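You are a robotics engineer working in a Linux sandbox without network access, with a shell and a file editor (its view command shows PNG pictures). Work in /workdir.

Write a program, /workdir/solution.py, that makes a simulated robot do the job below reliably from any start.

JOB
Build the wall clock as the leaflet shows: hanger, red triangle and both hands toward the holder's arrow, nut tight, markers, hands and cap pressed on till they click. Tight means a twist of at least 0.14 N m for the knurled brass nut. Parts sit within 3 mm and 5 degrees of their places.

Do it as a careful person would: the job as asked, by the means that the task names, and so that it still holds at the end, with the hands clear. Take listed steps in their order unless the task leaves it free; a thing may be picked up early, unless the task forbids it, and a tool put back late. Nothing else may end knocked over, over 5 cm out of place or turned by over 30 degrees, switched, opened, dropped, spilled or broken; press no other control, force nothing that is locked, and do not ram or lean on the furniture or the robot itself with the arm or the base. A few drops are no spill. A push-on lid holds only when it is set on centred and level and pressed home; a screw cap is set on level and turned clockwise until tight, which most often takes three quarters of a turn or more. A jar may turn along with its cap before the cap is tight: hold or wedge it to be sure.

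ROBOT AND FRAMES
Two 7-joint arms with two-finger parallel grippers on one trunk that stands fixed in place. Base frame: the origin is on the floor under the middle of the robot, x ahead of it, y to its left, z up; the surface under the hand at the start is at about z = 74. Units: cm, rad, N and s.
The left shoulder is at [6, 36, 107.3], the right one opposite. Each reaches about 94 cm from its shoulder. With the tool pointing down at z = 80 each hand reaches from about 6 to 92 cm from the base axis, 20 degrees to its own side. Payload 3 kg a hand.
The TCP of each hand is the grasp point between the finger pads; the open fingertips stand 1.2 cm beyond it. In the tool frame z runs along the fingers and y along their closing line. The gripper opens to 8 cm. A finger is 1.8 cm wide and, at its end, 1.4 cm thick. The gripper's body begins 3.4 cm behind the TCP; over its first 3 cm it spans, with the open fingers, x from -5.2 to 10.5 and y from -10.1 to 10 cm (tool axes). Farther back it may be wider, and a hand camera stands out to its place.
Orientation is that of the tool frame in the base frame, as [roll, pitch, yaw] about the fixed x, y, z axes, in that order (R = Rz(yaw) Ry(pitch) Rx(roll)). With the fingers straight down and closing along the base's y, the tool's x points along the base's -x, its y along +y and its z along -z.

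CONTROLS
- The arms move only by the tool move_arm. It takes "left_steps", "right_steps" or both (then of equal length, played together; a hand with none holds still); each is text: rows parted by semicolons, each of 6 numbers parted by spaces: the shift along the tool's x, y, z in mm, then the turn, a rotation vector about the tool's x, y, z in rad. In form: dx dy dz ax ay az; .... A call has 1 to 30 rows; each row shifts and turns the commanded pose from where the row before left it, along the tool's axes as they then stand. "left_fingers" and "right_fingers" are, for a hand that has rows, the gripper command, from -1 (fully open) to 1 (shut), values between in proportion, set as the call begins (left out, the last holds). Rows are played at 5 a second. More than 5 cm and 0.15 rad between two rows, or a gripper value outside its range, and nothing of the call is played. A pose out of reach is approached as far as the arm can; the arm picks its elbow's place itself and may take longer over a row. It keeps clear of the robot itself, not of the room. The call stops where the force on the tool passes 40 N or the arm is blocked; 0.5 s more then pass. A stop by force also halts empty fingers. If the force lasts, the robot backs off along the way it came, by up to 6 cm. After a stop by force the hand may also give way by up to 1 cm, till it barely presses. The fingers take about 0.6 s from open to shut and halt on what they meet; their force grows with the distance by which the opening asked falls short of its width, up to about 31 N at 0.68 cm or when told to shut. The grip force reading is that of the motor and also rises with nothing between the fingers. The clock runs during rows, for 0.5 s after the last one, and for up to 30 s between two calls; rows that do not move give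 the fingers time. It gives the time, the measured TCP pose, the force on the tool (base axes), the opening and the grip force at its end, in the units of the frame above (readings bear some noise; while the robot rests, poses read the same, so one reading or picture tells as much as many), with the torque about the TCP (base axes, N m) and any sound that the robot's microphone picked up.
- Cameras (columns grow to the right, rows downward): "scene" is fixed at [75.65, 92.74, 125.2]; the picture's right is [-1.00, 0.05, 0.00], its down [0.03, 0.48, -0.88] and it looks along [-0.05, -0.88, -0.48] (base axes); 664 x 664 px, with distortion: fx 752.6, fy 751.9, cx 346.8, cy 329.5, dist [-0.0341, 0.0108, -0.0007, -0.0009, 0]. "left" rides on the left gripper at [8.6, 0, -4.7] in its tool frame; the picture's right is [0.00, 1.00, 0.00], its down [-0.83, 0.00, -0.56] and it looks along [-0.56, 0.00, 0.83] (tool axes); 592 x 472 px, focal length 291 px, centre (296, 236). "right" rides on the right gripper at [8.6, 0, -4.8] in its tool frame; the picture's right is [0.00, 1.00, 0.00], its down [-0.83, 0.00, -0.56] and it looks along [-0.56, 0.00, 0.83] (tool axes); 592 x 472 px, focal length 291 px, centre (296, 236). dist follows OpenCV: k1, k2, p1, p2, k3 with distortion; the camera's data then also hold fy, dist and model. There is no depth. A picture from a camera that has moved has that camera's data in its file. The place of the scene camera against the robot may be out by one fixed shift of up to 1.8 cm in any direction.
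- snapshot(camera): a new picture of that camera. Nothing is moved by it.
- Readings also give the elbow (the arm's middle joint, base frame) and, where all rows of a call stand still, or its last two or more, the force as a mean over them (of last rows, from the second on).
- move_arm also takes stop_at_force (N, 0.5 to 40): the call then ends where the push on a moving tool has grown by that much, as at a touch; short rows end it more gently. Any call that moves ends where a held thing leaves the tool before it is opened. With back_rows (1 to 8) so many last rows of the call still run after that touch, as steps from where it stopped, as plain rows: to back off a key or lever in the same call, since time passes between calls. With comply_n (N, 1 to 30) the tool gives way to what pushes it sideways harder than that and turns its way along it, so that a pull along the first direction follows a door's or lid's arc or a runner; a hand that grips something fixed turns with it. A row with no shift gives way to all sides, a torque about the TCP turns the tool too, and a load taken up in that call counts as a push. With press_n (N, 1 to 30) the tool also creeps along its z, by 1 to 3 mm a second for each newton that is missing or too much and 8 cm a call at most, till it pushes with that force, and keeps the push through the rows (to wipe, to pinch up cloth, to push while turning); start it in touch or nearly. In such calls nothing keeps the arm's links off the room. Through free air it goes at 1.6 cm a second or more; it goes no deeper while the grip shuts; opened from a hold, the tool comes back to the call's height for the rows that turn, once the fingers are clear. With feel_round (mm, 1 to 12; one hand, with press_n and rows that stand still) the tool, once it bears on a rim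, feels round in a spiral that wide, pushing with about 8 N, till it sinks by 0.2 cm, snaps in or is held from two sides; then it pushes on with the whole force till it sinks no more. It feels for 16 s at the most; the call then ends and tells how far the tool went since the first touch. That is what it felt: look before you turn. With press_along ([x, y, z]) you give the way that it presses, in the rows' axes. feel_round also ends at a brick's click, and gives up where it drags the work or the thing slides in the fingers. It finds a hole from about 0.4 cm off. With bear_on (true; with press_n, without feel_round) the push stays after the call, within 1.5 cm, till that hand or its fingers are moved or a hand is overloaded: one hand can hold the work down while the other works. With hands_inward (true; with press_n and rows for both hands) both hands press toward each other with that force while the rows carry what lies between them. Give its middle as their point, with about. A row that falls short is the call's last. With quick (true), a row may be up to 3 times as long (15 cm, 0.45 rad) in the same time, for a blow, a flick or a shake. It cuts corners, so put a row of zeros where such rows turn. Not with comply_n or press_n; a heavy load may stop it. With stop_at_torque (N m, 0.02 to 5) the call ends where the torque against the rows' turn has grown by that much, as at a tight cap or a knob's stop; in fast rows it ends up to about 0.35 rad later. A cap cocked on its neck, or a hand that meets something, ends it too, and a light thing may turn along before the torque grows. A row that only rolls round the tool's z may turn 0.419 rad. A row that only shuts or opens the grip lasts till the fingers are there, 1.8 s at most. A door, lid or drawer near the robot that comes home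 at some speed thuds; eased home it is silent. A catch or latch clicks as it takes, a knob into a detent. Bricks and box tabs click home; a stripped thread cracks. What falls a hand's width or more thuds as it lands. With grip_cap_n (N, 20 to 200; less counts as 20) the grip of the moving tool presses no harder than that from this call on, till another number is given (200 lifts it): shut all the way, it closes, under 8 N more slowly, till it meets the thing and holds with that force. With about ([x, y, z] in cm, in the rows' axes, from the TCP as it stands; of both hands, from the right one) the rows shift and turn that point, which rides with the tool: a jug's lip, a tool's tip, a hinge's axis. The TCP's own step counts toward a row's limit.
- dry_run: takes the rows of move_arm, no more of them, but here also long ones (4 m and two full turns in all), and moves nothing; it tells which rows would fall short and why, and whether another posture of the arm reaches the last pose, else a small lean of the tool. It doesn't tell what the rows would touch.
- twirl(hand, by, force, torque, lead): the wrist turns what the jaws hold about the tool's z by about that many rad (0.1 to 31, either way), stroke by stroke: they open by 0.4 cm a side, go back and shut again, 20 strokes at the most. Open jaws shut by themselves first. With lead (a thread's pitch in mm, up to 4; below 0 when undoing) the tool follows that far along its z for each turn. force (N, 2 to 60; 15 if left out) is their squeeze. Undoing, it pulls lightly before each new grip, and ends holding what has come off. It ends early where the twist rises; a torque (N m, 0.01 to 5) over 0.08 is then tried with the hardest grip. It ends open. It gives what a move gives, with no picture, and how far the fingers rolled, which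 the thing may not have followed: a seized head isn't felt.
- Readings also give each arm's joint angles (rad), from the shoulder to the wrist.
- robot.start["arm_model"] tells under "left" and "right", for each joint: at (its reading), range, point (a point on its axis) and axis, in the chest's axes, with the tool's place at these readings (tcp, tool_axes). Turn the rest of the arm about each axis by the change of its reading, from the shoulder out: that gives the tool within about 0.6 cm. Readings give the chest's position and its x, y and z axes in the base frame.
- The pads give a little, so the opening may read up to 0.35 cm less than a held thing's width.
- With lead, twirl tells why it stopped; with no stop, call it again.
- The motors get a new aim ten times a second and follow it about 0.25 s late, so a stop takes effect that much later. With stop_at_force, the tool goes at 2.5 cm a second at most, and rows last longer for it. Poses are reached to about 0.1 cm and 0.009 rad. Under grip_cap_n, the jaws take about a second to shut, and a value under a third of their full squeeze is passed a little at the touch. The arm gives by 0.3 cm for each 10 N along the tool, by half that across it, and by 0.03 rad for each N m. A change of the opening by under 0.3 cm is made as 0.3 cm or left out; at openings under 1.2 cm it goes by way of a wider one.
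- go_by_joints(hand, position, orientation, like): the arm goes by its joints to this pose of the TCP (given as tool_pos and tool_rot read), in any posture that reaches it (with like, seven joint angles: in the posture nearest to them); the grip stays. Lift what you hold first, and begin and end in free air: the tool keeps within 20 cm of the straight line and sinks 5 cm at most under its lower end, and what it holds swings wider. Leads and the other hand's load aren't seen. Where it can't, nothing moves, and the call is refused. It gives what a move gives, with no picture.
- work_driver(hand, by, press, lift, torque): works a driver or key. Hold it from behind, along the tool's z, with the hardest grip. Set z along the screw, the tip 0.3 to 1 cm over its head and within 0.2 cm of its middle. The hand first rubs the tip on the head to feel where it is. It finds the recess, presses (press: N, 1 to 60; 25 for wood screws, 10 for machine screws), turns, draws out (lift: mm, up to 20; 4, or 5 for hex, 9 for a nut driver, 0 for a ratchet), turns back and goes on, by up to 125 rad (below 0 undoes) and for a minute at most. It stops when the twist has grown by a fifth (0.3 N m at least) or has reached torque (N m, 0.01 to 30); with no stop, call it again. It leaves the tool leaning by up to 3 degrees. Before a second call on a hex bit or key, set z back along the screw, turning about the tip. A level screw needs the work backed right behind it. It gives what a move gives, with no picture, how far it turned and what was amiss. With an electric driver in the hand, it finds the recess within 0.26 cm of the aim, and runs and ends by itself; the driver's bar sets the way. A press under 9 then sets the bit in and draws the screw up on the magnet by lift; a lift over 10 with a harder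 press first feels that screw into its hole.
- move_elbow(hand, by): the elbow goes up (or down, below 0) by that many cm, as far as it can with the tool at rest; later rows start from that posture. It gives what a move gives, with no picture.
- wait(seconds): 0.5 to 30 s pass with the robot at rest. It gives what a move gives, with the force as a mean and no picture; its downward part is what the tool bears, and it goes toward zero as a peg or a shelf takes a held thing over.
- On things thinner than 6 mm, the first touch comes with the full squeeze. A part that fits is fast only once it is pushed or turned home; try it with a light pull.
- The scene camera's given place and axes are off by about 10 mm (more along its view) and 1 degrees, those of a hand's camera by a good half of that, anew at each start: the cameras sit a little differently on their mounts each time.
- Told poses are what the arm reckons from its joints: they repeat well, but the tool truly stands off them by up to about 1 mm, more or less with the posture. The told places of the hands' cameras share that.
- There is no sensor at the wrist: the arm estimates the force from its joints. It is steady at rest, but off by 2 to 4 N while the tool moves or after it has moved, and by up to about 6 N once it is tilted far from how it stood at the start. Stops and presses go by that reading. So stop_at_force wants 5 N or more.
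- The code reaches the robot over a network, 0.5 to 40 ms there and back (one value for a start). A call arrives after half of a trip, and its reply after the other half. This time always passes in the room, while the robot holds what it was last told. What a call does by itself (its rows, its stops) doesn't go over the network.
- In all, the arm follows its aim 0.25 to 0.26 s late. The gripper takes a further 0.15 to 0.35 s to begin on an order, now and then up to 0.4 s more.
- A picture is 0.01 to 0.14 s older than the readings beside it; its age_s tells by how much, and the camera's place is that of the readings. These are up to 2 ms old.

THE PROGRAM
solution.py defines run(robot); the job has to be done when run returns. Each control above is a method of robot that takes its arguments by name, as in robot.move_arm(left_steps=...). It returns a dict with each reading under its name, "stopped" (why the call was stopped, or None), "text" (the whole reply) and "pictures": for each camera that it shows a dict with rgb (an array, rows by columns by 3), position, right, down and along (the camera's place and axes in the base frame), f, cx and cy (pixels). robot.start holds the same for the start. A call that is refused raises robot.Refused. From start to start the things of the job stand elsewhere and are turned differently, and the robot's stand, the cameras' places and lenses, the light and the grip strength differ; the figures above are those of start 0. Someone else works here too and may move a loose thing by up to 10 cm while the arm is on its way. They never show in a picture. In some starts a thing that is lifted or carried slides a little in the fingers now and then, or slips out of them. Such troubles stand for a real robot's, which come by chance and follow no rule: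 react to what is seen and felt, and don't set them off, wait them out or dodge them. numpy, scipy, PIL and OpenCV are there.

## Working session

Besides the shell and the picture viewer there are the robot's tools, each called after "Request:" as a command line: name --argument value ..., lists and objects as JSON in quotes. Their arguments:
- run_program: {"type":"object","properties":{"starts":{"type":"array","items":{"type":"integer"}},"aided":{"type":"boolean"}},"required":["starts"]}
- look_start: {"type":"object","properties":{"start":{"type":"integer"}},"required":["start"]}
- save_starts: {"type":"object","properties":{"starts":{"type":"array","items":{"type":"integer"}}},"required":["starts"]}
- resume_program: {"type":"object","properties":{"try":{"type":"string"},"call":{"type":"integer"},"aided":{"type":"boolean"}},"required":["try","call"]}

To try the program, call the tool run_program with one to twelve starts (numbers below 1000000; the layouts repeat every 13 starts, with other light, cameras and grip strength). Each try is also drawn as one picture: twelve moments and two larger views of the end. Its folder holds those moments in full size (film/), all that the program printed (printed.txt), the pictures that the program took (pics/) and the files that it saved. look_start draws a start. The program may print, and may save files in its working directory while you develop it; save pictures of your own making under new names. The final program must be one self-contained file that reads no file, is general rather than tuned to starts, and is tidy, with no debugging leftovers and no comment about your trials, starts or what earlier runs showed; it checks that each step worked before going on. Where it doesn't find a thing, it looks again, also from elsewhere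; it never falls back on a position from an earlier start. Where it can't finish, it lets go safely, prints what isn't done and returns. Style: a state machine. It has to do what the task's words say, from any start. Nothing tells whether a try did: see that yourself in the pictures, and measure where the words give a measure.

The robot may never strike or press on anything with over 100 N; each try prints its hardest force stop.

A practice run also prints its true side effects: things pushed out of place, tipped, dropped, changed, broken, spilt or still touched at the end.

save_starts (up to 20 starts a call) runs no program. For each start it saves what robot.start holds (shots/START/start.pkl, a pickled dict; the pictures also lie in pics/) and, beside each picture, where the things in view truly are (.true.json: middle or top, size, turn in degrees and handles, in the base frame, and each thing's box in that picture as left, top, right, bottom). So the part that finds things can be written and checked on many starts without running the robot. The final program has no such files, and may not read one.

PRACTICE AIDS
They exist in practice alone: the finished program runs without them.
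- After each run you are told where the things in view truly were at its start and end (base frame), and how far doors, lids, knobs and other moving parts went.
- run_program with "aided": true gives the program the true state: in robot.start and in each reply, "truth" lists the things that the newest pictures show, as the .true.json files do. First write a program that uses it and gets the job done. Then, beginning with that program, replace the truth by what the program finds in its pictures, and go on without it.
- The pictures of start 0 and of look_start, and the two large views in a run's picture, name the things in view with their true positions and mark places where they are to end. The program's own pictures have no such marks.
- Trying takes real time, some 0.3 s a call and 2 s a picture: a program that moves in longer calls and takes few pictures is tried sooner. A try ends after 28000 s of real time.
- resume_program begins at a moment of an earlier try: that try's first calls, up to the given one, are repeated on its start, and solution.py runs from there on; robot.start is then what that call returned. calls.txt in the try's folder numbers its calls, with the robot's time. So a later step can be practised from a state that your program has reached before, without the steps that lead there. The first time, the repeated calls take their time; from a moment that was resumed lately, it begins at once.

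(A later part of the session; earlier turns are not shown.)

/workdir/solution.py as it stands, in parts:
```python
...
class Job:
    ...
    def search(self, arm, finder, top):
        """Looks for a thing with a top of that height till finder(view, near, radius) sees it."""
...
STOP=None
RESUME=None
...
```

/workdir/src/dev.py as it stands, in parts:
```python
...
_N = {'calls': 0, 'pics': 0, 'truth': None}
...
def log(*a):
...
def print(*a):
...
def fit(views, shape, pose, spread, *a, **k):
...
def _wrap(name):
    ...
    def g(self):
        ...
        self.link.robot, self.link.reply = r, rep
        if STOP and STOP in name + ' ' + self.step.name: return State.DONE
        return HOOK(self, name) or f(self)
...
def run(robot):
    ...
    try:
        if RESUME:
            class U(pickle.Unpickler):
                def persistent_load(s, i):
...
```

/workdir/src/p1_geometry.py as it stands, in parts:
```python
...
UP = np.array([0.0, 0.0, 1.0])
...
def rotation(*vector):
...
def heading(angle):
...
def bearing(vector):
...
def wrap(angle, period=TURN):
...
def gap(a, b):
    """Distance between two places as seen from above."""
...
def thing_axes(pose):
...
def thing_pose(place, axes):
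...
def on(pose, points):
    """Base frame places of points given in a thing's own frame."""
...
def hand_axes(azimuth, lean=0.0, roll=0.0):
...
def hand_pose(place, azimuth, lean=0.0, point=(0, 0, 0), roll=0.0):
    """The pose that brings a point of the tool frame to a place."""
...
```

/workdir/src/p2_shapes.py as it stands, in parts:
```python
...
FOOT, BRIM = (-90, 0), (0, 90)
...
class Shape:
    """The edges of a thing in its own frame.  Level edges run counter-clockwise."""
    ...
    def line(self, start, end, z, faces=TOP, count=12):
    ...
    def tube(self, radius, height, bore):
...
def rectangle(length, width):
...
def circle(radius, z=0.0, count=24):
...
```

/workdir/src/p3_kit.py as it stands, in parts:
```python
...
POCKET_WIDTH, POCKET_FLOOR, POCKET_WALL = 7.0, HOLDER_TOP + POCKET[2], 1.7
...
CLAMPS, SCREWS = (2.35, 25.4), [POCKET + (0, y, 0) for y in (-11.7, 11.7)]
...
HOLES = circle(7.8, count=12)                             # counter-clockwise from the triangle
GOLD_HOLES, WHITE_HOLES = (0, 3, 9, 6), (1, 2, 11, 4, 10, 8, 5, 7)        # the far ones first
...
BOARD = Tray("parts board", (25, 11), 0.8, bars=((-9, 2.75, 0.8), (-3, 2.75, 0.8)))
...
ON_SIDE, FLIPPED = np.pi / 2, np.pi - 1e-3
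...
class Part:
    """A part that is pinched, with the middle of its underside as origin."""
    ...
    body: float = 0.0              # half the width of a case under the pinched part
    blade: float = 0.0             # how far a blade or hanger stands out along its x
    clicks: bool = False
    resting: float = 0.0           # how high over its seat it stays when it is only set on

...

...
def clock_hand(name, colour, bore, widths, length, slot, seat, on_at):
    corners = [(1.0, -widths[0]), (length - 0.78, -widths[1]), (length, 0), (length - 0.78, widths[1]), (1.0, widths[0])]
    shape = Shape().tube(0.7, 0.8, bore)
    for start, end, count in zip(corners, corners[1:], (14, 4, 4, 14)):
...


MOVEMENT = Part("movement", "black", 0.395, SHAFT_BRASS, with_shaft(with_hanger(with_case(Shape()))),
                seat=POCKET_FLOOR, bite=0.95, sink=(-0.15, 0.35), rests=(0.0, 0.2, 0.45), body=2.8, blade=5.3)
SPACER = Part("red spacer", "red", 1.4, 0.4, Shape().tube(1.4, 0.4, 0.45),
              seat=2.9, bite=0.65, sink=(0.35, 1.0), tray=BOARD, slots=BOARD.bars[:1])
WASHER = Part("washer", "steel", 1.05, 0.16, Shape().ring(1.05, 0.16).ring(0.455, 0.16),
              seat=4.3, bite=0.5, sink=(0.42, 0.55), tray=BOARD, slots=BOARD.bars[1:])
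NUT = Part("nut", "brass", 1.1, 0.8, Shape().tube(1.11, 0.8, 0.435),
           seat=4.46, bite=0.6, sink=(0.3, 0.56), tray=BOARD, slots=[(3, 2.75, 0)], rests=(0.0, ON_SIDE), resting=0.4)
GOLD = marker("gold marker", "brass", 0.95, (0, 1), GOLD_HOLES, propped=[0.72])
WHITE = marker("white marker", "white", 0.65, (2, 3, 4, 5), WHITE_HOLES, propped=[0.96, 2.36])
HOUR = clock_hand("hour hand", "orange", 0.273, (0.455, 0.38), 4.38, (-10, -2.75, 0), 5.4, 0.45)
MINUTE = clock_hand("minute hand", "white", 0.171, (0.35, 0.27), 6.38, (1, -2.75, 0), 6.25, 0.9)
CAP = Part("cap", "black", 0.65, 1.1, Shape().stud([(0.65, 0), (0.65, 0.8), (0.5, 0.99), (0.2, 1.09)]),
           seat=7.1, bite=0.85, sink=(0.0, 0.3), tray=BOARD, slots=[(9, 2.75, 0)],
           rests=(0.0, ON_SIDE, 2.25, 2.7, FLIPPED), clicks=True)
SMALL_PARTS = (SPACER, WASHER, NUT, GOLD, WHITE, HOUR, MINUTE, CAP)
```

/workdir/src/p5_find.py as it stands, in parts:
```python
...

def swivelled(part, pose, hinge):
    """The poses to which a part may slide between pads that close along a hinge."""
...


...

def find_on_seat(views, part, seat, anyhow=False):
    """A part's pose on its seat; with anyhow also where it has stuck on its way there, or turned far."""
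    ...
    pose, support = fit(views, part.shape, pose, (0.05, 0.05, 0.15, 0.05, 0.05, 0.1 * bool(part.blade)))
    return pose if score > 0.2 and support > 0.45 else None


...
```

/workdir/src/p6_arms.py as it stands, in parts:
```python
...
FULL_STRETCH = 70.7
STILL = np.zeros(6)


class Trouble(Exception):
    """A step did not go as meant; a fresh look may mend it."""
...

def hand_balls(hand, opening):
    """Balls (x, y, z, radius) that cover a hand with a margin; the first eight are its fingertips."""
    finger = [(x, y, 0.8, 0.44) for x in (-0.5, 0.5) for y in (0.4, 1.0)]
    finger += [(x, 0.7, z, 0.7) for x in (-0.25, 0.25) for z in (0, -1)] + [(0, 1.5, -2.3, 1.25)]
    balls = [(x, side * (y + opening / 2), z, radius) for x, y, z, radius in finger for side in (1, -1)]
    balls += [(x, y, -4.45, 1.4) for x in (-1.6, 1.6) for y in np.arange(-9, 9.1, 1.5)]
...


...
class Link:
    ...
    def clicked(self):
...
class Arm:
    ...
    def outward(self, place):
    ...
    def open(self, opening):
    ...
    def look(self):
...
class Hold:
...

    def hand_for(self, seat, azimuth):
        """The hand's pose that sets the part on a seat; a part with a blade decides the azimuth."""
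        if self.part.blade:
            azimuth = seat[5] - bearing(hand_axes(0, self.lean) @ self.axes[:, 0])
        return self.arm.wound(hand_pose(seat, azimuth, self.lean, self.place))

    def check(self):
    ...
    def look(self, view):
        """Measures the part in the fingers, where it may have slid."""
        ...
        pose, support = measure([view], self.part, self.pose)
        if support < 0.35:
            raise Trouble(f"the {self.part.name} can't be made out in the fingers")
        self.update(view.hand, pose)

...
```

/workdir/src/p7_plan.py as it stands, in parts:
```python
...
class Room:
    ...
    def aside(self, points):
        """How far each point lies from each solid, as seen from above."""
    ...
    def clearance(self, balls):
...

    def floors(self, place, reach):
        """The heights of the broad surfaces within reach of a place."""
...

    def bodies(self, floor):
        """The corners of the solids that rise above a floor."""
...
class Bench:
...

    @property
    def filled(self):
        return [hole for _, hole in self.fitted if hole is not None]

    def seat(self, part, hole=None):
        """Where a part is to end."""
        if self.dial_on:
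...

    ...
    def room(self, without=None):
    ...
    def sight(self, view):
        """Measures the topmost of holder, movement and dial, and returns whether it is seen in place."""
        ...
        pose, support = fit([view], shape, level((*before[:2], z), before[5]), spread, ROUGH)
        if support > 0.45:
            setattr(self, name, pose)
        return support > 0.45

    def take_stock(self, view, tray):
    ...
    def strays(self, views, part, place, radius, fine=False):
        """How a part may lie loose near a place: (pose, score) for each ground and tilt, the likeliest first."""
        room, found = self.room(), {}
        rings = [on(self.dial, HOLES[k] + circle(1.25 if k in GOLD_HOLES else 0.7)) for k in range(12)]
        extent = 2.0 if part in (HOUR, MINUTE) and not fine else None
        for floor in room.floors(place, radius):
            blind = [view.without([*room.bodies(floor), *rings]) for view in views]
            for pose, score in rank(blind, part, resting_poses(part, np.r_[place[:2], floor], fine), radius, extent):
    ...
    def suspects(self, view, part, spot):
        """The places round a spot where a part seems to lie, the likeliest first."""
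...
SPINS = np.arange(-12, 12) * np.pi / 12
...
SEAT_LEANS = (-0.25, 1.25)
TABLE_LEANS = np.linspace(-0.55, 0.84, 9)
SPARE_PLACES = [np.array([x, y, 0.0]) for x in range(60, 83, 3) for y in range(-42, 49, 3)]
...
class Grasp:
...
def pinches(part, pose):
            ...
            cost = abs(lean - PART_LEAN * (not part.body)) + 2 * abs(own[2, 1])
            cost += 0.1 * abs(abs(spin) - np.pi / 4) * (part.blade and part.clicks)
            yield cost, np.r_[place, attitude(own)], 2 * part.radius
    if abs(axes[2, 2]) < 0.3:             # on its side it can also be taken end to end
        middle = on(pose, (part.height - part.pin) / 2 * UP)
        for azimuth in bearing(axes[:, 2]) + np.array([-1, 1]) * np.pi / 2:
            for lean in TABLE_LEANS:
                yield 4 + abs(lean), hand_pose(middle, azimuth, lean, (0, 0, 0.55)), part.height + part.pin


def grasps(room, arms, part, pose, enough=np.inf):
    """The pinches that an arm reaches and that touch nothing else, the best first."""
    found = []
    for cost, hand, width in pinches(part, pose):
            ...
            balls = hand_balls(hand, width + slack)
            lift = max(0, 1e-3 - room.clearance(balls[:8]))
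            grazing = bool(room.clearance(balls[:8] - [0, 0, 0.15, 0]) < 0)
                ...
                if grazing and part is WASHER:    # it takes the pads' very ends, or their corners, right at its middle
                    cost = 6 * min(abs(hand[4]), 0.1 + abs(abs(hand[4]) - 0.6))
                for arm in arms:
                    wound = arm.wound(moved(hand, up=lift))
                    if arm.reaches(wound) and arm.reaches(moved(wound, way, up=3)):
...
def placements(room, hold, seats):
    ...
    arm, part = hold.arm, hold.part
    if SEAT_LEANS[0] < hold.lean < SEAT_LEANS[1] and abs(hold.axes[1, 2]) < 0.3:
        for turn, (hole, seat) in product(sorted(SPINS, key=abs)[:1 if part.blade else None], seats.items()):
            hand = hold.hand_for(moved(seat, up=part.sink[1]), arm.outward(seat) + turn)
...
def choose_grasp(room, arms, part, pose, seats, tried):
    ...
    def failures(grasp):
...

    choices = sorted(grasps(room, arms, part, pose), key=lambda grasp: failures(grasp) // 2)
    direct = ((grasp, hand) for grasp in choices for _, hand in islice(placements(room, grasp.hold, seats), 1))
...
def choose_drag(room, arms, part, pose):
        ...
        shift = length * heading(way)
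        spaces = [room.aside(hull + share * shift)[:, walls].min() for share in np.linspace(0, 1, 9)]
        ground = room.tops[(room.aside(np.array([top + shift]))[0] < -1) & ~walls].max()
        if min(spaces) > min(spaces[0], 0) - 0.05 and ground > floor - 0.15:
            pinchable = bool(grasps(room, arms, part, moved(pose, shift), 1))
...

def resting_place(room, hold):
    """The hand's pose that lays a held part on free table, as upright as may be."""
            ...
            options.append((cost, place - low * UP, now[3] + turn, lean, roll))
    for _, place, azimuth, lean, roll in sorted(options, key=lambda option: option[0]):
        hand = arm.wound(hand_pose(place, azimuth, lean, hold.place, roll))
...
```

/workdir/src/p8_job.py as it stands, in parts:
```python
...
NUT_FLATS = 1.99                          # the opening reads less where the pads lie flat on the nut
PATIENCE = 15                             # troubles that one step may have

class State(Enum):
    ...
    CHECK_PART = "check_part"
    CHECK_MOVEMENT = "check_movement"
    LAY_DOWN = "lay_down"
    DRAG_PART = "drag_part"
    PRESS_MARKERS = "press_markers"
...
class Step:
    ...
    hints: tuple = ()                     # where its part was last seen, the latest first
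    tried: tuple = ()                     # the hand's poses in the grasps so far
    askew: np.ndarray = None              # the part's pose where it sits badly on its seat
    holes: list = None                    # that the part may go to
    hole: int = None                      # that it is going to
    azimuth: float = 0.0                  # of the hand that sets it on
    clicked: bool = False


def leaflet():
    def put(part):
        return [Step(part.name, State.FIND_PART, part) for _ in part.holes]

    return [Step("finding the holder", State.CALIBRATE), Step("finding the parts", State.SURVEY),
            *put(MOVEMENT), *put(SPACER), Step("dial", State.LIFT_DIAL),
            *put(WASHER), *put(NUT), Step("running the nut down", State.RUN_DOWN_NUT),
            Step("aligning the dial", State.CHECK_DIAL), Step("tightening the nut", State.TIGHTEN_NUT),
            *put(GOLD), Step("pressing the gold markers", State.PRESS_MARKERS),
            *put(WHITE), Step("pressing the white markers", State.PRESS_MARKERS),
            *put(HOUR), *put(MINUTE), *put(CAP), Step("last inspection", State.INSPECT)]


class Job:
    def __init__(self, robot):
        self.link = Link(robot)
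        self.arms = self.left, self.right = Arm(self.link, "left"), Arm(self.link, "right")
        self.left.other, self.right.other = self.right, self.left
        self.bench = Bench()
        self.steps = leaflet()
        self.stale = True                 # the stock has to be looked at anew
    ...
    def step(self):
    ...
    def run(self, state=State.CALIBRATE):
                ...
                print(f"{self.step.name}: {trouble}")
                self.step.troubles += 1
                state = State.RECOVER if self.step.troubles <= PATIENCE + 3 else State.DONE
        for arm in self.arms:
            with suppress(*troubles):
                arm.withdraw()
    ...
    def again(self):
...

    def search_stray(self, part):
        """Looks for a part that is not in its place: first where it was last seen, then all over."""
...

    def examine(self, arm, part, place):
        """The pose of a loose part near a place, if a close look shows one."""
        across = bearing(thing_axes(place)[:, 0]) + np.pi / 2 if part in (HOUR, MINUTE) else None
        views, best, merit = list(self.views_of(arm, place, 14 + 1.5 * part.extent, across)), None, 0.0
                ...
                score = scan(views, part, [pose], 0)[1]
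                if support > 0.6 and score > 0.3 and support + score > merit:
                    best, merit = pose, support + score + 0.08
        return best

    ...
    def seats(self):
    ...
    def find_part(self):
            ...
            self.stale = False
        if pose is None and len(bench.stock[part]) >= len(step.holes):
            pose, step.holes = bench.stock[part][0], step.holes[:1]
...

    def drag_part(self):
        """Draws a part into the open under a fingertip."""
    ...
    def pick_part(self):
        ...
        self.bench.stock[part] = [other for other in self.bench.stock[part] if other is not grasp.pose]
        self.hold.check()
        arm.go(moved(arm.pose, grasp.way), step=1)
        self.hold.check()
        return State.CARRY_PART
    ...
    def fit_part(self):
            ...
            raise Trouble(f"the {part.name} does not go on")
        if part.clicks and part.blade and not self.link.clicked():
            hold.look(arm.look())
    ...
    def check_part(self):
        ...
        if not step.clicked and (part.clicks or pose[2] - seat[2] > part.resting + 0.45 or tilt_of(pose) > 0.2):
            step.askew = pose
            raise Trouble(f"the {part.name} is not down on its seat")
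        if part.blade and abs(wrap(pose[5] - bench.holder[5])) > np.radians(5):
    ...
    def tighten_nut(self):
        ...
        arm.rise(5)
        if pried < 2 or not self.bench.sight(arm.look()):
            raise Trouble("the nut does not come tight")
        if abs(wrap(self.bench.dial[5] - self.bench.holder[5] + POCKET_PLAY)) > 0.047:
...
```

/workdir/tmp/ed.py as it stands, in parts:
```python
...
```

```bash
cd /workdir && cp -r src src_bak_043 && cat > tmp/e1.py <<'E'
exec(open('/workdir/tmp/ed.py').read())
# --- fingertips with square corners
between('p6','def hand_balls(','    finger += [(x, 0.7','''def hand_balls(hand, opening):
    """Balls (x, y, z, radius) that cover a hand with a margin, beginning with its fingertips."""
    finger = [(x, y, 0.8, 0.44) for x in (-0.5, 0.5) for y in (0.4, 1.0)]
    finger += [(x, y, 1.06, 0.15) for x in (-0.76, 0.76) for y in (0.1, 0.7, 1.3)]
''')
sub('p6','STILL = np.zeros(6)\n','STILL = np.zeros(6)\nFINGERTIPS = slice(20)                    # among the balls that cover a hand\n')
sub('p7','balls[:8]','balls[FINGERTIPS]',0)
sub('p7','''                    cost = 6 * min(abs(hand[4]), 0.1 + abs(abs(hand[4]) - 0.6))
''','''                    cost = 6 * min(abs(hand[4]), 0.1 + abs(abs(hand[4]) - 0.6))
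                cost += 3 * max(0, 0.25 - room.clearance(passing + [0, 0, 0.25, 0]))
''')
sub('p7','''            for lean in TABLE_LEANS:
                yield 4 + abs(lean), hand_pose(middle, azimuth, lean, (0, 0, 0.55)), part.height + part.pin
''','''            for lean, aside in product(TABLE_LEANS, (0, -0.45, 0.45)):
                hand = hand_pose(middle, azimuth, lean, (aside, 0, 0.55))
                yield 4 + abs(lean) + abs(aside), hand, part.height + part.pin
''')
sub('p7','key=lambda grasp: failures(grasp) // 2)','key=failures)')
# --- sight
sub('p7','''        if support > 0.45:
            setattr(self, name, pose)
        return support > 0.45
''','''        seen = support > (0.45 if gap(pose, before) < 0.2 else 0.7)
        if seen:
            setattr(self, name, pose)
        return seen
''')
# --- screws are no parts
sub('p7','''        rings = [on(self.dial, HOLES[k] + circle(1.25 if k in GOLD_HOLES else 0.7)) for k in range(12)]
''','''        rings = [on(self.dial, HOLES[k] + circle(1.25 if k in GOLD_HOLES else 0.7)) for k in range(12)]
        rings += [on(self.holder, screw + circle(0.7, 0.4 - POCKET_FLOOR)) for screw in SCREWS]
''')
# --- drag: each wall by itself
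sub('p7','''        spaces = [room.aside(hull + share * shift)[:, walls].min() for share in np.linspace(0, 1, 9)]
''','''        spaces = np.array([room.aside(hull + share * shift)[:, walls].min(0) for share in np.linspace(0, 1, 9)])
''')
sub('p7','if min(spaces) > min(spaces[0], 0) - 0.05 and','if np.all(spaces > np.minimum(spaces[0], 0) - 0.05) and')
# --- lay-down
between('p7','def resting_place(','    for _, place, azimuth','''def resting_place(room, hold, attempt):
    """The hand's pose that lays a held part on free table: as upright as may be, and easy to take again."""
    arm, now, space, options = hold.arm, hold.arm.pose, hold.part.extent + 4, []
    crowding = [(room.tallest(place, space), room.tallest(place, 12)) for place in SPARE_PLACES]
    free = [(place, far) for place, (near, far) in zip(SPARE_PLACES, crowding) if near < 0.1]
    for lean, roll in product([*TABLE_LEANS, np.clip(hold.lean, *TABLE_LEANS[[0, -1]])], (0, -0.35, 0.35)):
        axes = hand_axes(0, lean, roll) @ hold.axes
        tilt, low = np.arccos(np.clip(axes[2, 2], -1, 1)), (hold.part.hull @ axes[2]).min()
        for (place, crowd), azimuth in product(free, now[3] + SPINS[::3]):
            top = azimuth + bearing(axes[:, 2]) - arm.outward(place) - arm.sign * (1.6, 0.5, 3.3)[attempt % 3]
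            cost = 3 * tilt + abs(roll) + 0.05 * abs(azimuth - now[3]) + 0.5 * np.sin(tilt) * abs(wrap(top))
            cost += 0.05 * crowd + 0.01 * gap(place, now) + 0.05 * max(0, gap(place, arm.shoulder) - 64)
            options.append((cost, place - low * UP, azimuth, lean, roll))
''')
sub('p7','''    def floors(self''','''    def tallest(self, place, reach):
        return self.tops[self.aside(np.array([place]))[0] < reach].max()

    def floors(self''')
sub('p8','resting_place(room, hold)','resting_place(room, hold, self.step.troubles)')
# --- blades have to be seen
sub('p3','''    blade: float = 0.0             # how far a blade or hanger stands out along its x
''','''    blade: float = 0.0             # how far a blade or hanger stands out along its x
    pointer: Shape = None          # a clock hand without its hub
''')
between('p3','    shape = Shape().tube(0.7, 0.8, bore)','\n\nMOVEMENT = ','''    shape, pointer = Shape().tube(0.7, 0.8, bore), Shape()
    for edges, (start, end, count) in product((shape, pointer), zip(corners, corners[1:], (14, 4, 4, 14))):
        edges.line(start, end, 0.15, BRIM, count).line(start, end, 0.08, FOOT, count)
    return Part(name, colour, 0.7, 0.8, shape, seat, bite=0.6, sink=(0.0, on_at), tray=BOARD, slots=[slot],
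                rests=(0.0, ON_SIDE, FLIPPED), blade=length, pointer=pointer, clicks=True)
''')
sub('p5','''def find_on_seat(''','''def points_so(views, part, pose):
    """The share of a clock hand's blade that is seen where a pose has it; its hub alone fits any turn."""
    return fit(views, part.pointer, pose, (0.02, 0.02, 0, 0, 0, 0.005), (1.5,))[1] if part.pointer else 1.0


def find_on_seat(''')
sub('p5','return pose if score > 0.2 and support > 0.45 else None','return pose if score > 0.2 and support > 0.45 and points_so(views, part, pose) > 0.5 else None')
sub('p6','if support < 0.35:\n            raise Trouble(f"the {self.part.name} can','if support < 0.35 or points_so([view], self.part, pose) < 0.5:\n            raise Trouble(f"the {self.part.name} can')
sub('p7','''    if SEAT_LEANS[0] < hold.lean < SEAT_LEANS[1] and abs(hold.axes[1, 2]) < 0.3:
''','''    hidden = part.pointer and abs(hold.spin) > 1.15       # its blade, by the fingers
    if SEAT_LEANS[0] < hold.lean < SEAT_LEANS[1] and abs(hold.axes[1, 2]) < 0.3 and not hidden:
''')
sub('p6','''    def hand_for(self''','''    @property
    def spin(self):
        """How far the upright part's x is turned from the hand's azimuth."""
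        return bearing(hand_axes(0, self.lean) @ self.axes[:, 0])

    def hand_for(self''')
sub('p6','''        if self.part.blade:
            azimuth = seat[5] - bearing(hand_axes(0, self.lean) @ self.axes[:, 0])
''','''        azimuth = seat[5] - self.spin if self.part.blade else azimuth
''')
sub('p7','extent = 2.0 if part in (HOUR, MINUTE) and not fine else None','extent = 2.0 if part.pointer and not fine else None')
sub('p7','* (part.blade and part.clicks)','* bool(part.pointer)')
sub('p8','if part in (HOUR, MINUTE) else None','if part.pointer else None')
sub('p8','if part.clicks and part.blade and not self.link.clicked()','if part.pointer and not self.link.clicked()')
sub('p8','''                if support > 0.6 and score > 0.3 and support + score > merit:
                    best, merit = pose, support + score + 0.08
''','''                worth = support + score + 0.5 * points_so(views, part, pose)
                if support > 0.6 and score > 0.3 and worth > merit:
                    best, merit = pose, worth + 0.08
''')
sub('p3','seat=2.9, bite=0.65, sink=(0.35, 1.0), tray=BOARD, slots=BOARD.bars[:1])','seat=2.9, bite=0.65, sink=(0.35, 1.0), tray=BOARD, slots=BOARD.bars[:1],\n              rests=(0.0, 0.35, 0.7, 1.1, ON_SIDE))')
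E
python tmp/e1.py && cat > tmp/b3.py <<'E'
exec(open('/workdir/tmp/h.py').read())
job=state('43.22',call=1279); b=job.bench; arms=job.arms[::-1]; room=b.room(); pose=job.step.hints[0]
G=grasps(room,arms,MINUTE,pose); print(len(G))
for g in G[:5]: print(g.hold.arm.side,deg(g.hand),g.hold.width,g.opening,g.hold.lean,g.hold.spin)
for ns,pl in (((307,308),(73.4,3.5)),((315,316),(74.1,9)),((350,351),(73.4,3.5)),((355,356),(73.4,3.5)),((363,364),(73.4,3.5)),((379,380),(76,6.5))):
    vs=[ld('43.22',n) for n in ns]
    print(ns,[(deg(p).round(1),round(s,2)) for p,s in b.strays(vs,MINUTE,np.r_[pl,0],1.5,fine=True)[:2]])
for n in (306,312): print([deg(p).round(1) for p in b.suspects(ld('43.22',n),MINUTE,np.r_[73.4,8,0])[:3]])
# the tray grasps stay as they were?
job=state('37.20',view=26); b=job.bench; b.movement=b.seat(MOVEMENT)
for part in SMALL_PARTS:
    for pose in b.stock[part][:2]:
        g=grasps(b.room(without=pose),arms,part,pose)[0]; print(part.name,deg(g.hand)-np.r_[pose[:3],0,0,0],g.opening,g.grazing,g.way)
E
python tmp/b3.py; grep GRASP runs/037_start20/log.txt | cut -c1-130
```

```text
0
(307, 308) [(array([ 73.4,   3.8,   1.6, -89.2,  11.7,  -7.5]), 0.34), (array([ 72.6,   2.6,   0.7, -23.3, -86.9,  75. ]), 0.3)]
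(315, 316) [(array([ 74.1,   9.1,   5. , -54.8,  71.4, -52.5]), 0.53), (array([  74.2,    9.8,    5.1, -148.6, -101.5,  124.3]), 0.3)]
(350, 351) [(array([ 73.5,   3.8,   1.6, -89.2, -11.7,   7.5]), 0.38), (array([ 72.6,   2.6,   0.7, -23.3, -86.9,  75. ]), 0.3)]
(355, 356) [(array([ 72.7,   3.2,   1.6,  -0. , -90. ,  90. ]), 0.27), (array([ 72.7,   3.1,   0.7,  11.7, -89.2,  97.5]), 0.27)]
(363, 364) [(array([ 73.4,   3.8,   1.6, -90. ,   0. , 180. ]), 0.32), (array([ 72.6,   2.6,   0.7, -23.3, -86.9,  75. ]), 0.29)]
(379, 380) [(array([ 76. ,   7.3,   5. ,  89.2, -11.7, 172.5]), 0.34), (array([75.8,  6.3,  4.3,  0. ,  0. , 52.1]), 0.33)]
[array([73.2,  3.5,  1.6,  0. , 90. , 90. ]), array([  74.3,    9. ,    5. ,  -77.9,  -45. , -150. ]), array([ 76.4,   7.1,   5. , -45. ,  77.9, -60. ])]
[array([ 72.5,   3.7,   1.6, -90. ,   0. , 180. ]), array([ 74.1,   9.2,   5. , -45. ,  77.9, -60. ]), array([ 80.3,  10.5,   5. ,  77.9, -45. , 150. ])]
red spacer [ 0.     0.     1.073 18.452 20.054 -0.   ] 4.1 False [0. 0. 2.]
washer [ 0.     0.     0.983 18.452 20.054 -0.   ] 3.4000000000000004 False [0. 0. 2.]
nut [ 0.     0.     1.523 18.452 20.054 -0.   ] 3.5 True [0. 0. 2.]
gold marker [ 0.     0.     1.643 26.727 20.054 -0.   ] 3.2 False [0. 0. 2.]
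gold marker [ 0.     0.     1.643 26.727 20.054 -0.   ] 3.2 False [0. 0. 2.]
white marker [ 0.     0.     1.643 26.727 20.054 -0.   ] 2.6 False [0. 0. 2.]
white marker [ 0.     0.     1.643 26.727 20.054 -0.   ] 2.6 False [0. 0. 2.]
hour hand [  0.      0.      1.523 -41.548  20.054  -0.   ] 2.7 True [0. 0. 2.]
minute hand [  0.      0.      1.523 -41.548  20.054  -0.   ] 2.7 True [0. 0. 2.]
cap [ 0.     0.     1.573  3.452 20.054 -0.   ] 2.6 False [0. 0. 2.]
   GRASP left [ 85.48  38.8    4.48 117.85  -4.01  -0.  ] lean after -0.07 w 0.79 2.09 [0. 0. 2.] cpu 0.7
   GRASP right [85.14 -5.93  2.75 18.48 24.06 -0.  ] lean after 0.42 w 2.8 4.1 [0. 0. 2.] cpu 0.9
   GRASP right [ 85.5  -11.92   2.65  18.48  20.05  -0.  ] lean after 0.35 w 2.1 3.4000000000000004 [0. 0. 2.] cpu 0.9
   GRASP right [ 85.86 -17.9    2.39  18.48  20.05  -0.  ] lean after 0.35 w 2.2 3.5 [0. 0. 2.] cpu 0.9
   GRASP left [ 66.29  -3.98   3.13 -33.31  20.05  -0.  ] lean after 0.35 w 1.9 3.2 [0. 0. 2.] cpu 1.0
   GRASP left [ 70.69  -4.23   3.13 -33.31  20.05  -0.  ] lean after 0.35 w 1.9 3.2 [0. 0. 2.] cpu 1.0
   GRASP right [65.91 -8.17  3.13 26.69 20.05 -0.  ] lean after 0.35 w 1.9 3.2 [0. 0. 2.] cpu 0.9
   GRASP right [70.44 -8.43  3.13 26.69 20.05 -0.  ] lean after 0.35 w 1.9 3.2 [0. 0. 2.] cpu 1.0
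   GRASP left [ 65.81 -12.36   3.13 -33.31  20.05  -0.  ] lean after 0.35 w 1.3 2.6 [0. 0. 2.] cpu 1.0
   GRASP left [ 70.2  -12.62   3.13 -33.31  20.05  -0.  ] lean after 0.35 w 1.3 2.6 [0. 0. 2.] cpu 1.0
   GRASP left [ 65.57 -16.56   3.13 -48.31  20.05  -0.  ] lean after 0.35 w 1.3 2.6 [0. 0. 2.] cpu 1.0
   GRASP right [ 69.96 -16.81   3.14  11.69  24.06  -0.  ] lean after 0.42 w 1.3 2.6 [0. 0. 2.] cpu 1.1
   GRASP right [ 65.32 -20.89   3.13  11.69  20.05  -0.  ] lean after 0.35 w 1.3 2.6 [0. 0. 2.] cpu 0.9
   GRASP right [ 69.72 -21.15   3.13  11.69  20.05  -0.  ] lean after 0.35 w 1.3 2.6 [0. 0. 2.] cpu 0.8
   GRASP right [ 65.08 -25.09   3.13  11.69  20.05  -0.  ] lean after 0.35 w 1.3 2.6 [0. 0. 2.] cpu 0.8
   GRASP right [ 69.47 -25.2    3.13  11.69  20.05  -0.  ] lean after 0.35 w 1.3 2.6 [0. 0. 2.] cpu 0.9
   GRASP right [ 79.76  -5.23   2.4  -41.5   20.05  -0.  ] lean after 0.35 w 1.4 2.7 [0. 0. 2.] cpu 0.7
   GRASP right [ 80.28 -16.21   2.4  -41.5   20.05  -0.  ] lean after 0.35 w 1.4 2.7 [0. 0. 2.] cpu 0.6
   GRASP right [ 86.26 -23.86   2.45   3.5   20.05  -0.  ] lean after 0.35 w 1.3 2.6 [0. 0. 2.] cpu 0.8
```

```bash
cd /workdir && cat > tmp/e2.py <<'E'
exec(open('/workdir/tmp/ed.py').read())
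sub('p7','balls[FINGERTIPS] - [0, 0, 0.15, 0]','balls[FINGERTIPS] - [0, 0, 0.1, 0]')
between('p7','        rings = [on(self.dial','        extent = 2.0','''        lookalikes = [on(self.dial, HOLES[k] + circle(1.25 if k in GOLD_HOLES else 0.7)) for k in range(12)]
        if part.colour in ("white", "steel"):
            tab = np.array([(x, y, 0.25 - POCKET_FLOOR) for x, y in rectangle(2.7, 2.7)])
            lookalikes += [on(self.holder, screw + tab) for screw in SCREWS]
''')
sub('p7','*room.bodies(floor), *rings]','*room.bodies(floor), *lookalikes]')
between('p7','    if abs(axes[2, 2]) < 0.3: ','\n\ndef grasps','''    if abs(axes[2, 2]) < 0.3:             # on its side it can also be taken end to end, or by its blade
        spots = [(4, (0, 0, (part.height - part.pin) / 2), part.height + part.pin)]
        spots += [(6, (share * part.blade, 0, 0.1), 0.1) for share in (0.45, 0.75) if part.pointer]
        for (cost, spot, width), side, lean, aside in product(spots, (-1, 1), TABLE_LEANS, (0, -0.45, 0.45)):
            hand = hand_pose(on(pose, spot), bearing(axes[:, 2]) + side * np.pi / 2, lean, (aside, 0, 0.55))
            yield cost + abs(lean) + abs(aside), hand, width
''')
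sub('p5','''def swivelled(''','''def turned_over(part, pose):
    return thing_pose(on(pose, part.height * UP), thing_axes(pose) @ rotation(FLIPPED, 0, 0))


def swivelled(''')
sub('p8','PATIENCE = 15 ','PATIENCE = 24 ')
sub('p8','''    tried: tuple = ()                     # the hand's poses in the grasps so far
    askew: np.ndarray = None              # the part's pose where it sits badly on its seat
''','''    spots: tuple = ()                     # where its part was gone for so far
    tried: tuple = ()                     # the hand's poses in the grasps so far
    askew: np.ndarray = None              # the part's pose where it sits badly on its seat
    misfits: int = 0                      # how often it did so since it last lay on the table
''')
between('p8','''    clicked: bool = False

''','''

class Job''','''    clicked: bool = False

    def attempts(self, pose):
        return sum(gap(spot, pose) < 1.2 for spot in self.spots)


def put(part, **known):
    return [Step(part.name, State.FIND_PART, part, **known) for _ in part.holes]


def put_nut(**known):
    return [*put(NUT, **known), Step("running the nut down", State.RUN_DOWN_NUT),
            Step("aligning the dial", State.CHECK_DIAL)]


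def leaflet():
    return [Step("finding the holder", State.CALIBRATE), Step("finding the parts", State.SURVEY),
            *put(MOVEMENT), *put(SPACER), Step("dial", State.LIFT_DIAL),
            *put(WASHER), *put_nut(), Step("tightening the nut", State.TIGHTEN_NUT),
            *put(GOLD), Step("pressing the gold markers", State.PRESS_MARKERS),
            *put(WHITE), Step("pressing the white markers", State.PRESS_MARKERS),
            *put(HOUR), *put(MINUTE), *put(CAP), Step("last inspection", State.INSPECT)]
''')
between('p8','    def search_stray(','    def examine(','''    def sightings(self, part, spots, looks):
        """The poses of what looks like a loose part round some spots."""
        for spot in (np.r_[spot[:2], 0] for spot in spots):
            arm = min(self.arms, key=lambda arm: gap(arm.shoulder, spot))
            for view in islice(self.views_of(arm, spot - 3 * heading(arm.outward(spot)), 26), looks):
                poses = (self.examine(arm, part, place) for place in self.bench.suspects(view, part, spot)[:3])
                yield from (pose for pose in poses if pose is not None)

    def search_stray(self, part):
        """Looks where a part was last seen, then all over.  What could not be had before comes last."""
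        step, doubtful = self.step, []
        trays = [pose for tray, pose in self.bench.trays.items() if tray is part.tray]
        for spots, looks, trust in ((step.hints[:1], 2, 0), (step.hints[1:], 1, 5), (trays + RASTER, 1, np.inf)):
            for pose in self.sightings(part, spots, looks):
                if step.attempts(pose) < 2:
                    return pose
                doubtful.append(pose)
            if doubtful and min(map(step.attempts, doubtful)) < trust:
                return min(doubtful, key=step.attempts)
        step.troubles += 5
        raise Trouble(f"the {part.name} is nowhere in sight")

''')
between('p8','        if pose is None and len(bench.stock[part])','    def drag_part(','''        stuck = False
        if pose is None and len(bench.stock[part]) >= len(step.holes):
            pose, step.holes = bench.stock[part][0], step.holes[:1]
        elif pose is None:
            pose = self.search_stray(part)
            stuck = step.attempts(pose) % 4 == 3
            if part is NUT and step.hints and thing_axes(pose)[:, 2] @ thing_axes(step.hints[0])[:, 2] < 0:
                pose = turned_over(part, pose)        # it looks alike both ways up
        step.hole, step.clicked = step.holes[0], False
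        step.hints, step.spots = (pose, *step.hints[:1]), (*step.spots, pose)
        arms, room = self.arms if part is MOVEMENT else self.arms[::-1], bench.room(without=pose)
        self.grasp = None if stuck else choose_grasp(room, arms, part, pose, self.seats(), step.tried)
        if self.grasp is None:
            return State.DRAG_PART
        step.tried += (self.grasp.hand,)
        return State.PICK_PART

''')
sub('p8','''        self.hold.check()
        return State.CARRY_PART
''','''        self.hold.check()
        return State.CARRY_PART if self.step.misfits < 2 else State.LAY_DOWN
''')
sub('p8','''            step.askew = pose
''','''            step.askew, step.misfits = pose, step.misfits + 1
''')
sub('p8','''        self.step.troubles += 1
        return self.again()

    def press_markers''','''        self.step.troubles, self.step.misfits = self.step.troubles + 1, 0
        return self.again()

    def press_markers''')
sub('p8','''        if pried < 2 or not self.bench.sight(arm.look()):
''','''        if not pried and self.step.troubles < PATIENCE:
            self.bench.fitted.remove((NUT, None))
            self.step.troubles, self.nut_turned = self.step.troubles + 6, 0.0
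            self.steps[:0] = put_nut(askew=turned_over(NUT, self.bench.seat(NUT)))
            raise Trouble("it spins without taking the thread, so it is turned over")
        if pried < 2 or not self.bench.sight(arm.look()):
''')
sub('dev',"        if STOP and STOP in","        if _N['calls'] > 2400: log('PRINT LIMIT'); return State.DONE\n        if STOP and STOP in")
E
python tmp/e2.py && python tmp/b3.py && grep -n "STATE tighten\|STATE check_part nut\|STATE find_part nut" runs/043_start20/log.txt | head; grep -n "STATE find_part\|INJECT" runs/043_start17/log.txt | tail -18 | head -6;  grep -n "STATE find_part red\|INJECT" runs/043_start25/log.txt | head; grep -n "STATE find_part red\|PRINT" runs/043_start13/log.txt | head -30 | cut -c1-150
```

```text
12
left [ 77.349   5.486   5.646 -48.114  -1.647   0.   ] 0.1 1.4000000000000001 3.1128426535897886 3.1395308011883514
left [ 77.328   5.51    5.646 131.886  -1.647   0.   ] 0.1 1.4000000000000001 3.1128426535897953 -0.0020618524014419416
left [ 77.265   5.58    5.675 131.886 -11.602   0.   ] 0.1 1.4000000000000001 2.9390926535897957 -0.002061852401441942
left [ 77.65    5.151   5.633 -48.114  -1.647   0.   ] 0.1 1.4000000000000001 3.1128426535897886 3.1395308011883514
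left [ 77.049   5.821   5.659 -48.114  -1.647   0.   ] 0.1 1.4000000000000001 3.112842653589796 3.139530801188351
(307, 308) []
(315, 316) [(array([ 74.1,   9.1,   5. , -54.8,  71.4, -52.5]), 0.53), (array([  74.2,    9.8,    5.1, -148.6, -101.5,  124.3]), 0.3)]
(350, 351) []
(355, 356) []
(363, 364) []
(379, 380) [(array([ 76. ,   7.3,   5. ,  89.2, -11.7, 172.5]), 0.34), (array([75.8,  6.3,  4.3,  0. ,  0. , 52.1]), 0.33)]
[array([  74.3,    9. ,    5. ,  -77.9,  -45. , -150. ]), array([ 76.4,   7.1,   5. , -45. ,  77.9, -60. ]), array([ 80.3,  10.6,   5. ,  77.9, -45. , 150. ])]
[array([  74.7,    7.1,    5. ,  -86.9,  -23.3, -165. ]), array([ 74.1,   9.2,   5. , -45. ,  77.9, -60. ]), array([ 80.3,  10.5,   5. ,  77.9, -45. , 150. ])]
red spacer [ 0.     0.     1.073 18.452 20.054 -0.   ] 4.1 False [0. 0. 2.]
washer [ 0.     0.     0.983 18.452 20.054 -0.   ] 3.4000000000000004 False [0. 0. 2.]
nut [ 0.     0.     1.523 18.452 20.054 -0.   ] 3.5 False [0. 0. 2.]
gold marker [ 0.     0.     1.643 26.727 20.054 -0.   ] 3.2 False [0. 0. 2.]
gold marker [ 0.     0.     1.643 26.727 20.054 -0.   ] 3.2 False [0. 0. 2.]
white marker [ 0.     0.     1.643 26.727 20.054 -0.   ] 2.6 False [0. 0. 2.]
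white marker [ 0.     0.     1.643 26.727 20.054 -0.   ] 2.6 False [0. 0. 2.]
hour hand [  0.      0.      1.523 -41.548  20.054  -0.   ] 2.7 False [0. 0. 2.]
minute hand [  0.      0.      1.523 -41.548  20.054  -0.   ] 2.7 False [0. 0. 2.]
cap [ 0.     0.     1.573  3.452 20.054 -0.   ] 2.6 False [0. 0. 2.]
536:STATE find_part nut call 295 t 521.9
557:STATE find_part nut call 306 t 538.7
607:STATE check_part nut call 334 t 593.8
671:STATE tighten_nut tightening the nut call 379 t 697.8
959:STATE tighten_nut tightening the nut call 655 t 1049.4
1247:STATE tighten_nut tightening the nut call 931 t 1403.8
1535:STATE tighten_nut tightening the nut call 1207 t 1758.7
1823:STATE tighten_nut tightening the nut call 1483 t 2113.1
2111:STATE tighten_nut tightening the nut call 1759 t 2466.7
2399:STATE tighten_nut tightening the nut call 2035 t 2823.2
1411:STATE find_part white marker call 801 t 1502.7
1471:STATE find_part white marker call 829 t 1555.9
1488:PRINT INJECT white marker 14 26 [ 70.94   1.67   6.08  -0.24   0.38 -71.52]
1493:STATE find_part white marker call 841 t 1583.0
1541:STATE find_part white marker call 868 t 1652.0
1581:STATE find_part white marker call 889 t 1694.9
102:PRINT INJECT movement 13 17 [74.91 19.84  4.35 -0.03  0.05 14.47]
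169:STATE find_part red spacer call 105 t 191.5
186:PRINT INJECT red spacer 17 18 [ 73.17  14.96   9.59   0.22   0.16 -68.41]
206:STATE find_part red spacer call 122 t 222.5
235:STATE find_part red spacer call 139 t 250.0
269:STATE find_part red spacer call 160 t 288.8
304:STATE find_part red spacer call 182 t 333.4
336:STATE find_part red spacer call 202 t 375.2
371:STATE find_part red spacer call 224 t 419.4
405:STATE find_part red spacer call 245 t 458.7
102:PRINT INJECT movement 4 17 [78.52 34.38  3.05 -0.27  0.15 54.38]
104:PRINT movement: injected drop
166:STATE find_part red spacer call 105 t 185.0
183:PRINT INJECT red spacer 13 17 [ 75.09  10.51   9.04   0.08   0.39 -72.87]
185:PRINT red spacer: injected drop
188:STATE find_part red spacer call 117 t 210.6
238:PRINT red spacer: the red spacer is not in the fingers
254:PRINT red spacer: the red spacer is not on its seat
256:STATE find_part red spacer call 150 t 261.9
299:PRINT red spacer: the left arm fell short
302:STATE find_part red spacer call 191 t 347.8
355:PRINT red spacer: the red spacer is nowhere in sight
357:STATE find_part red spacer call 241 t 452.3
407:PRINT red spacer: the red spacer is nowhere in sight
409:STATE find_part red spacer call 288 t 550.7
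459:PRINT red spacer: the red spacer is nowhere in sight
462:PRINT not done: red spacer, dial, washer, nut, running the nut down, aligning the dial, tightening the nut, gold marker, gold marker, gold marker,
```

```bash
cd /workdir && cat > mk.py <<'E'
import sys,glob,base64,re
# mk.py [final] [stop=..] [resume=43.22:1279:stopword,...] [extra=file]
A=dict(a.split('=') if '=' in a else (a,1) for a in sys.argv[1:])
s=''.join(open(f).read() for f in sorted(glob.glob('/workdir/src/p*.py')))
if 'final' not in A:
    r={}
    for case in A['resume'].split(',') if 'resume' in A else []:
        run,call,stop=(case.split(':')+[''])[:3]; a=run.split('.')
        d=glob.glob('/workdir/runs/%03d_start%s'%(int(a[0]),a[1]))[0]
        t=float(re.search(r'call %d t ([\d.]+)'%int(call),open(d+'/log.txt').read())[1])
        r[t]=(stop or A.get('stop'),base64.b64encode(open(d+'/state%04d.pkl'%int(call),'rb').read()))
    s+='\nSTOP=%r\nRESUMES=%r\n'%(A.get('stop'),r)+open('/workdir/src/dev.py').read()
    if 'extra' in A: s+=open(A['extra']).read()
compile(s,'solution','exec'); open('/workdir/solution.py','w').write(s); print(len(s.split('\n')),'lines')
E
python - <<'E'
exec(open('/workdir/tmp/ed.py').read())
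sub('dev',"        if RESUME:\n","        if RESUMES and robot.start['t'] > 1:\n            global STOP\n            STOP, RESUME = RESUMES[min(RESUMES, key=lambda t: abs(t - robot.start['t']))]\n")
E
python mk.py "resume=43.20:655:gold,43.25:122:lift_dial,43.13:117:lift_dial,43.17:868:pressing the white"
```

```text
2332 lines
```

Request:
resume_program --try "043_start25" --call 122 --aided true

```text
start 25: the program ran to its end; ended at 2256 s after 894 calls; force stops 1, the hardest at 40 N; side effects: none; picture: runs/044_start25/film.png
truly, at the start (base frame, cm): clock movement middle [82.8, 40.5, 77.4], turned -19.0 degrees; red rubber spacer middle [86.6, -8.5, 75.8], turned -92.0 degrees; blue resin dial middle [64.5, 40.4, 80.5], turned -70.0 degrees; steel washer middle [86.3, -14.5, 75.7], turned -92.0 degrees; knurled brass nut middle [86.1, -20.5, 75.2], turned -92.0 degrees; large gold marker middle [64.9, -9.6, 75.6], turned -97.0 degrees; large gold marker middle [64.5, -13.7, 75.6], turned -97.0 degrees; large gold marker middle [69.3, -10.1, 75.6], turned -97.0 degrees; large gold marker middle [68.8, -14.2, 75.6], turned -97.0 degrees; small white marker middle [64.0, -17.9, 75.6], turned -97.0 degrees; small white marker middle [63.5, -22.1, 75.6], turned -97.0 degrees; small white marker middle [63.0, -26.3, 75.6], turned -97.0 degrees; small white marker middle [62.6, -30.4, 75.6], turned -97.0 degrees; small white marker middle [68.4, -18.4, 75.6], turned -97.0 degrees; small white marker middle [67.9, -22.6, 75.6], turned -97.0 degrees; small white marker middle [67.4, -26.8, 75.6], turned -97.0 degrees
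truly, at the end (base frame, cm): clock movement middle [74.3, 14.9, 78.3], turned -90.0 degrees; red rubber spacer middle [73.0, 15.0, 77.1], turned 50.0 degrees; blue resin dial middle [64.5, 40.4, 80.5], turned -70.0 degrees; steel washer middle [86.3, -14.5, 75.7], turned -92.0 degrees; knurled brass nut middle [86.1, -20.5, 75.2], turned -92.0 degrees; large gold marker middle [64.9, -9.6, 75.6], turned -97.0 degrees; large gold marker middle [64.5, -13.7, 75.6], turned -97.0 degrees; large gold marker middle [69.3, -10.1, 75.6], turned -97.0 degrees; large gold marker middle [68.8, -14.2, 75.6], turned -97.0 degrees; small white marker middle [64.0, -17.9, 75.6], turned -97.0 degrees; small white marker middle [63.5, -22.1, 75.6], turned -97.0 degrees; small white marker middle [63.0, -26.3, 75.6], turned -97.0 degrees; small white marker middle [62.6, -30.4, 75.6], turned -97.0 degrees; small white marker middle [68.4, -18.4, 75.6], turned -97.0 degrees; small white marker middle [67.9, -22.6, 75.6], turned -97.0 degrees; small white marker middle [67.4, -26.8, 75.6], turned -97.0 degrees
red spacer: the red spacer is not in the fingers
red spacer: the red spacer is not in the fingers
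red spacer: the red spacer is not in the fingers
red spacer: the red spacer is not in the fingers
red spacer: the red spacer is not in the fingers
red spacer: the red spacer is not in the fingers
red spacer: the red spacer is not in the fingers
red spacer: the red spacer is not in the fingers
red spacer: the red spacer is not in the fingers
not done: dial, washer, nut, running the nut down, aligning the dial, tightening the nut, gold marker, gold marker, gold marker, gold marker, pressing
```

Request:
resume_program --try "043_start13" --call 117 --aided true

```text
start 13: the program ran to its end; ended at 271 s after 32 calls; force stops 0; side effects: none; picture: runs/045_start13/film.png
truly, at the start (base frame, cm): clock movement middle [80.4, 40.3, 77.4], turned -22.0 degrees; red rubber spacer middle [83.4, -7.6, 75.8], turned -92.0 degrees; blue resin dial middle [63.3, 42.1, 80.5], turned -84.0 degrees; steel washer middle [83.3, -13.6, 75.7], turned -92.0 degrees; knurled brass nut middle [83.1, -19.6, 75.2], turned -92.0 degrees; large gold marker middle [64.7, -4.8, 75.6], turned -100.0 degrees; large gold marker middle [63.9, -9.0, 75.6], turned -100.0 degrees; large gold marker middle [69.0, -5.6, 75.6], turned -100.0 degrees; large gold marker middle [68.2, -9.8, 75.6], turned -100.0 degrees; small white marker middle [63.1, -13.1, 75.6], turned -100.0 degrees; small white marker middle [62.4, -17.2, 75.6], turned -100.0 degrees; small white marker middle [61.6, -21.4, 75.6], turned -100.0 degrees; small white marker middle [60.9, -25.5, 75.6], turned -100.0 degrees; small white marker middle [67.5, -13.9, 75.6], turned -100.0 degrees; small white marker middle [66.7, -18.0, 75.6], turned -100.0 degrees; small white marker middle [65.9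, -22.2, 75.6], turned -100.0 degrees
truly, at the end (base frame, cm): clock movement middle [74.2, 15.0, 78.3], turned -90.0 degrees; red rubber spacer middle [73.0, 15.0, 77.1], turned -69.0 degrees; blue resin dial middle [63.3, 42.1, 80.5], turned -84.0 degrees; steel washer middle [83.3, -13.6, 75.7], turned -92.0 degrees; knurled brass nut middle [83.1, -19.6, 75.2], turned -92.0 degrees; large gold marker middle [64.7, -4.8, 75.6], turned -100.0 degrees; large gold marker middle [63.9, -9.0, 75.6], turned -100.0 degrees; large gold marker middle [69.0, -5.6, 75.6], turned -100.0 degrees; large gold marker middle [68.2, -9.8, 75.6], turned -100.0 degrees; small white marker middle [63.1, -13.1, 75.6], turned -100.0 degrees; small white marker middle [62.4, -17.2, 75.6], turned -100.0 degrees; small white marker middle [61.6, -21.4, 75.6], turned -100.0 degrees; small white marker middle [60.9, -25.5, 75.6], turned -100.0 degrees; small white marker middle [67.5, -13.9, 75.6], turned -100.0 degrees; small white marker middle [66.7, -18.0, 75.6], turned -100.0 degrees; small white marker middle [65.9, -22.2, 75.6], turned -100.0 degrees
not done: dial, washer, nut, running the nut down, aligning the dial, tightening the nut, gold marker, gold marker, gold marker, gold marker, pressing
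```

Request:
resume_program --try "043_start20" --call 655 --aided true

```text
start 20: the program ran to its end; ended at 1777 s after 480 calls; force stops 0; side effects: none; picture: runs/046_start20/film.png
truly, at the start (base frame, cm): clock movement middle [85.5, 40.0, 77.4], turned -2.0 degrees; red rubber spacer middle [85.2, -5.8, 75.8], turned -86.0 degrees; blue resin dial middle [68.3, 45.7, 80.5], turned -63.0 degrees; steel washer middle [85.5, -11.8, 75.7], turned -86.0 degrees; knurled brass nut middle [85.9, -17.8, 75.2], turned -86.0 degrees; large gold marker middle [66.3, -3.9, 75.6], turned -93.0 degrees; large gold marker middle [66.0, -8.1, 75.6], turned -93.0 degrees; large gold marker middle [70.7, -4.2, 75.6], turned -93.0 degrees; large gold marker middle [70.4, -8.4, 75.6], turned -93.0 degrees; small white marker middle [65.8, -12.3, 75.6], turned -93.0 degrees; small white marker middle [65.6, -16.5, 75.6], turned -93.0 degrees; small white marker middle [65.3, -20.7, 75.6], turned -93.0 degrees; small white marker middle [65.1, -24.9, 75.6], turned -93.0 degrees; small white marker middle [70.2, -12.6, 75.6], turned -93.0 degrees; small white marker middle [70.0, -16.7, 75.6], turned -93.0 degrees; small white marker middle [69.7, -20.9, 75.6], turned -93.0 degrees
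truly, at the end (base frame, cm): clock movement middle [74.2, 15.0, 78.3], turned -92.0 degrees; blue resin dial middle [72.9, 15.0, 77.8], turned -92.0 degrees; steel washer middle [72.9, 15.0, 78.4], turned -135.0 degrees; knurled brass nut middle [73.0, 15.0, 78.9], turned 79.0 degrees; large gold marker middle [66.3, -3.9, 75.6], turned -93.0 degrees; large gold marker middle [66.0, -8.1, 75.6], turned -93.0 degrees; large gold marker middle [70.7, -4.2, 75.6], turned -93.0 degrees; large gold marker middle [70.4, -8.4, 75.6], turned -93.0 degrees; small white marker middle [65.8, -12.3, 75.6], turned -93.0 degrees; small white marker middle [65.6, -16.5, 75.6], turned -93.0 degrees; small white marker middle [65.3, -20.7, 75.6], turned -93.0 degrees; small white marker middle [65.1, -24.9, 75.6], turned -93.0 degrees; small white marker middle [70.2, -12.6, 75.6], turned -93.0 degrees; small white marker middle [70.0, -16.7, 75.6], turned -93.0 degrees; small white marker middle [69.7, -20.9, 75.6], turned -93.0 degrees; small white marker middle [69.5, -25.1, 75.6], turned -93.0 degrees
nut: it spins without taking the thread, so it is turned over
not done: gold marker, gold marker, gold marker, gold marker, pressing the gold markers, white marker, white marker, white marker, white marker, white
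```

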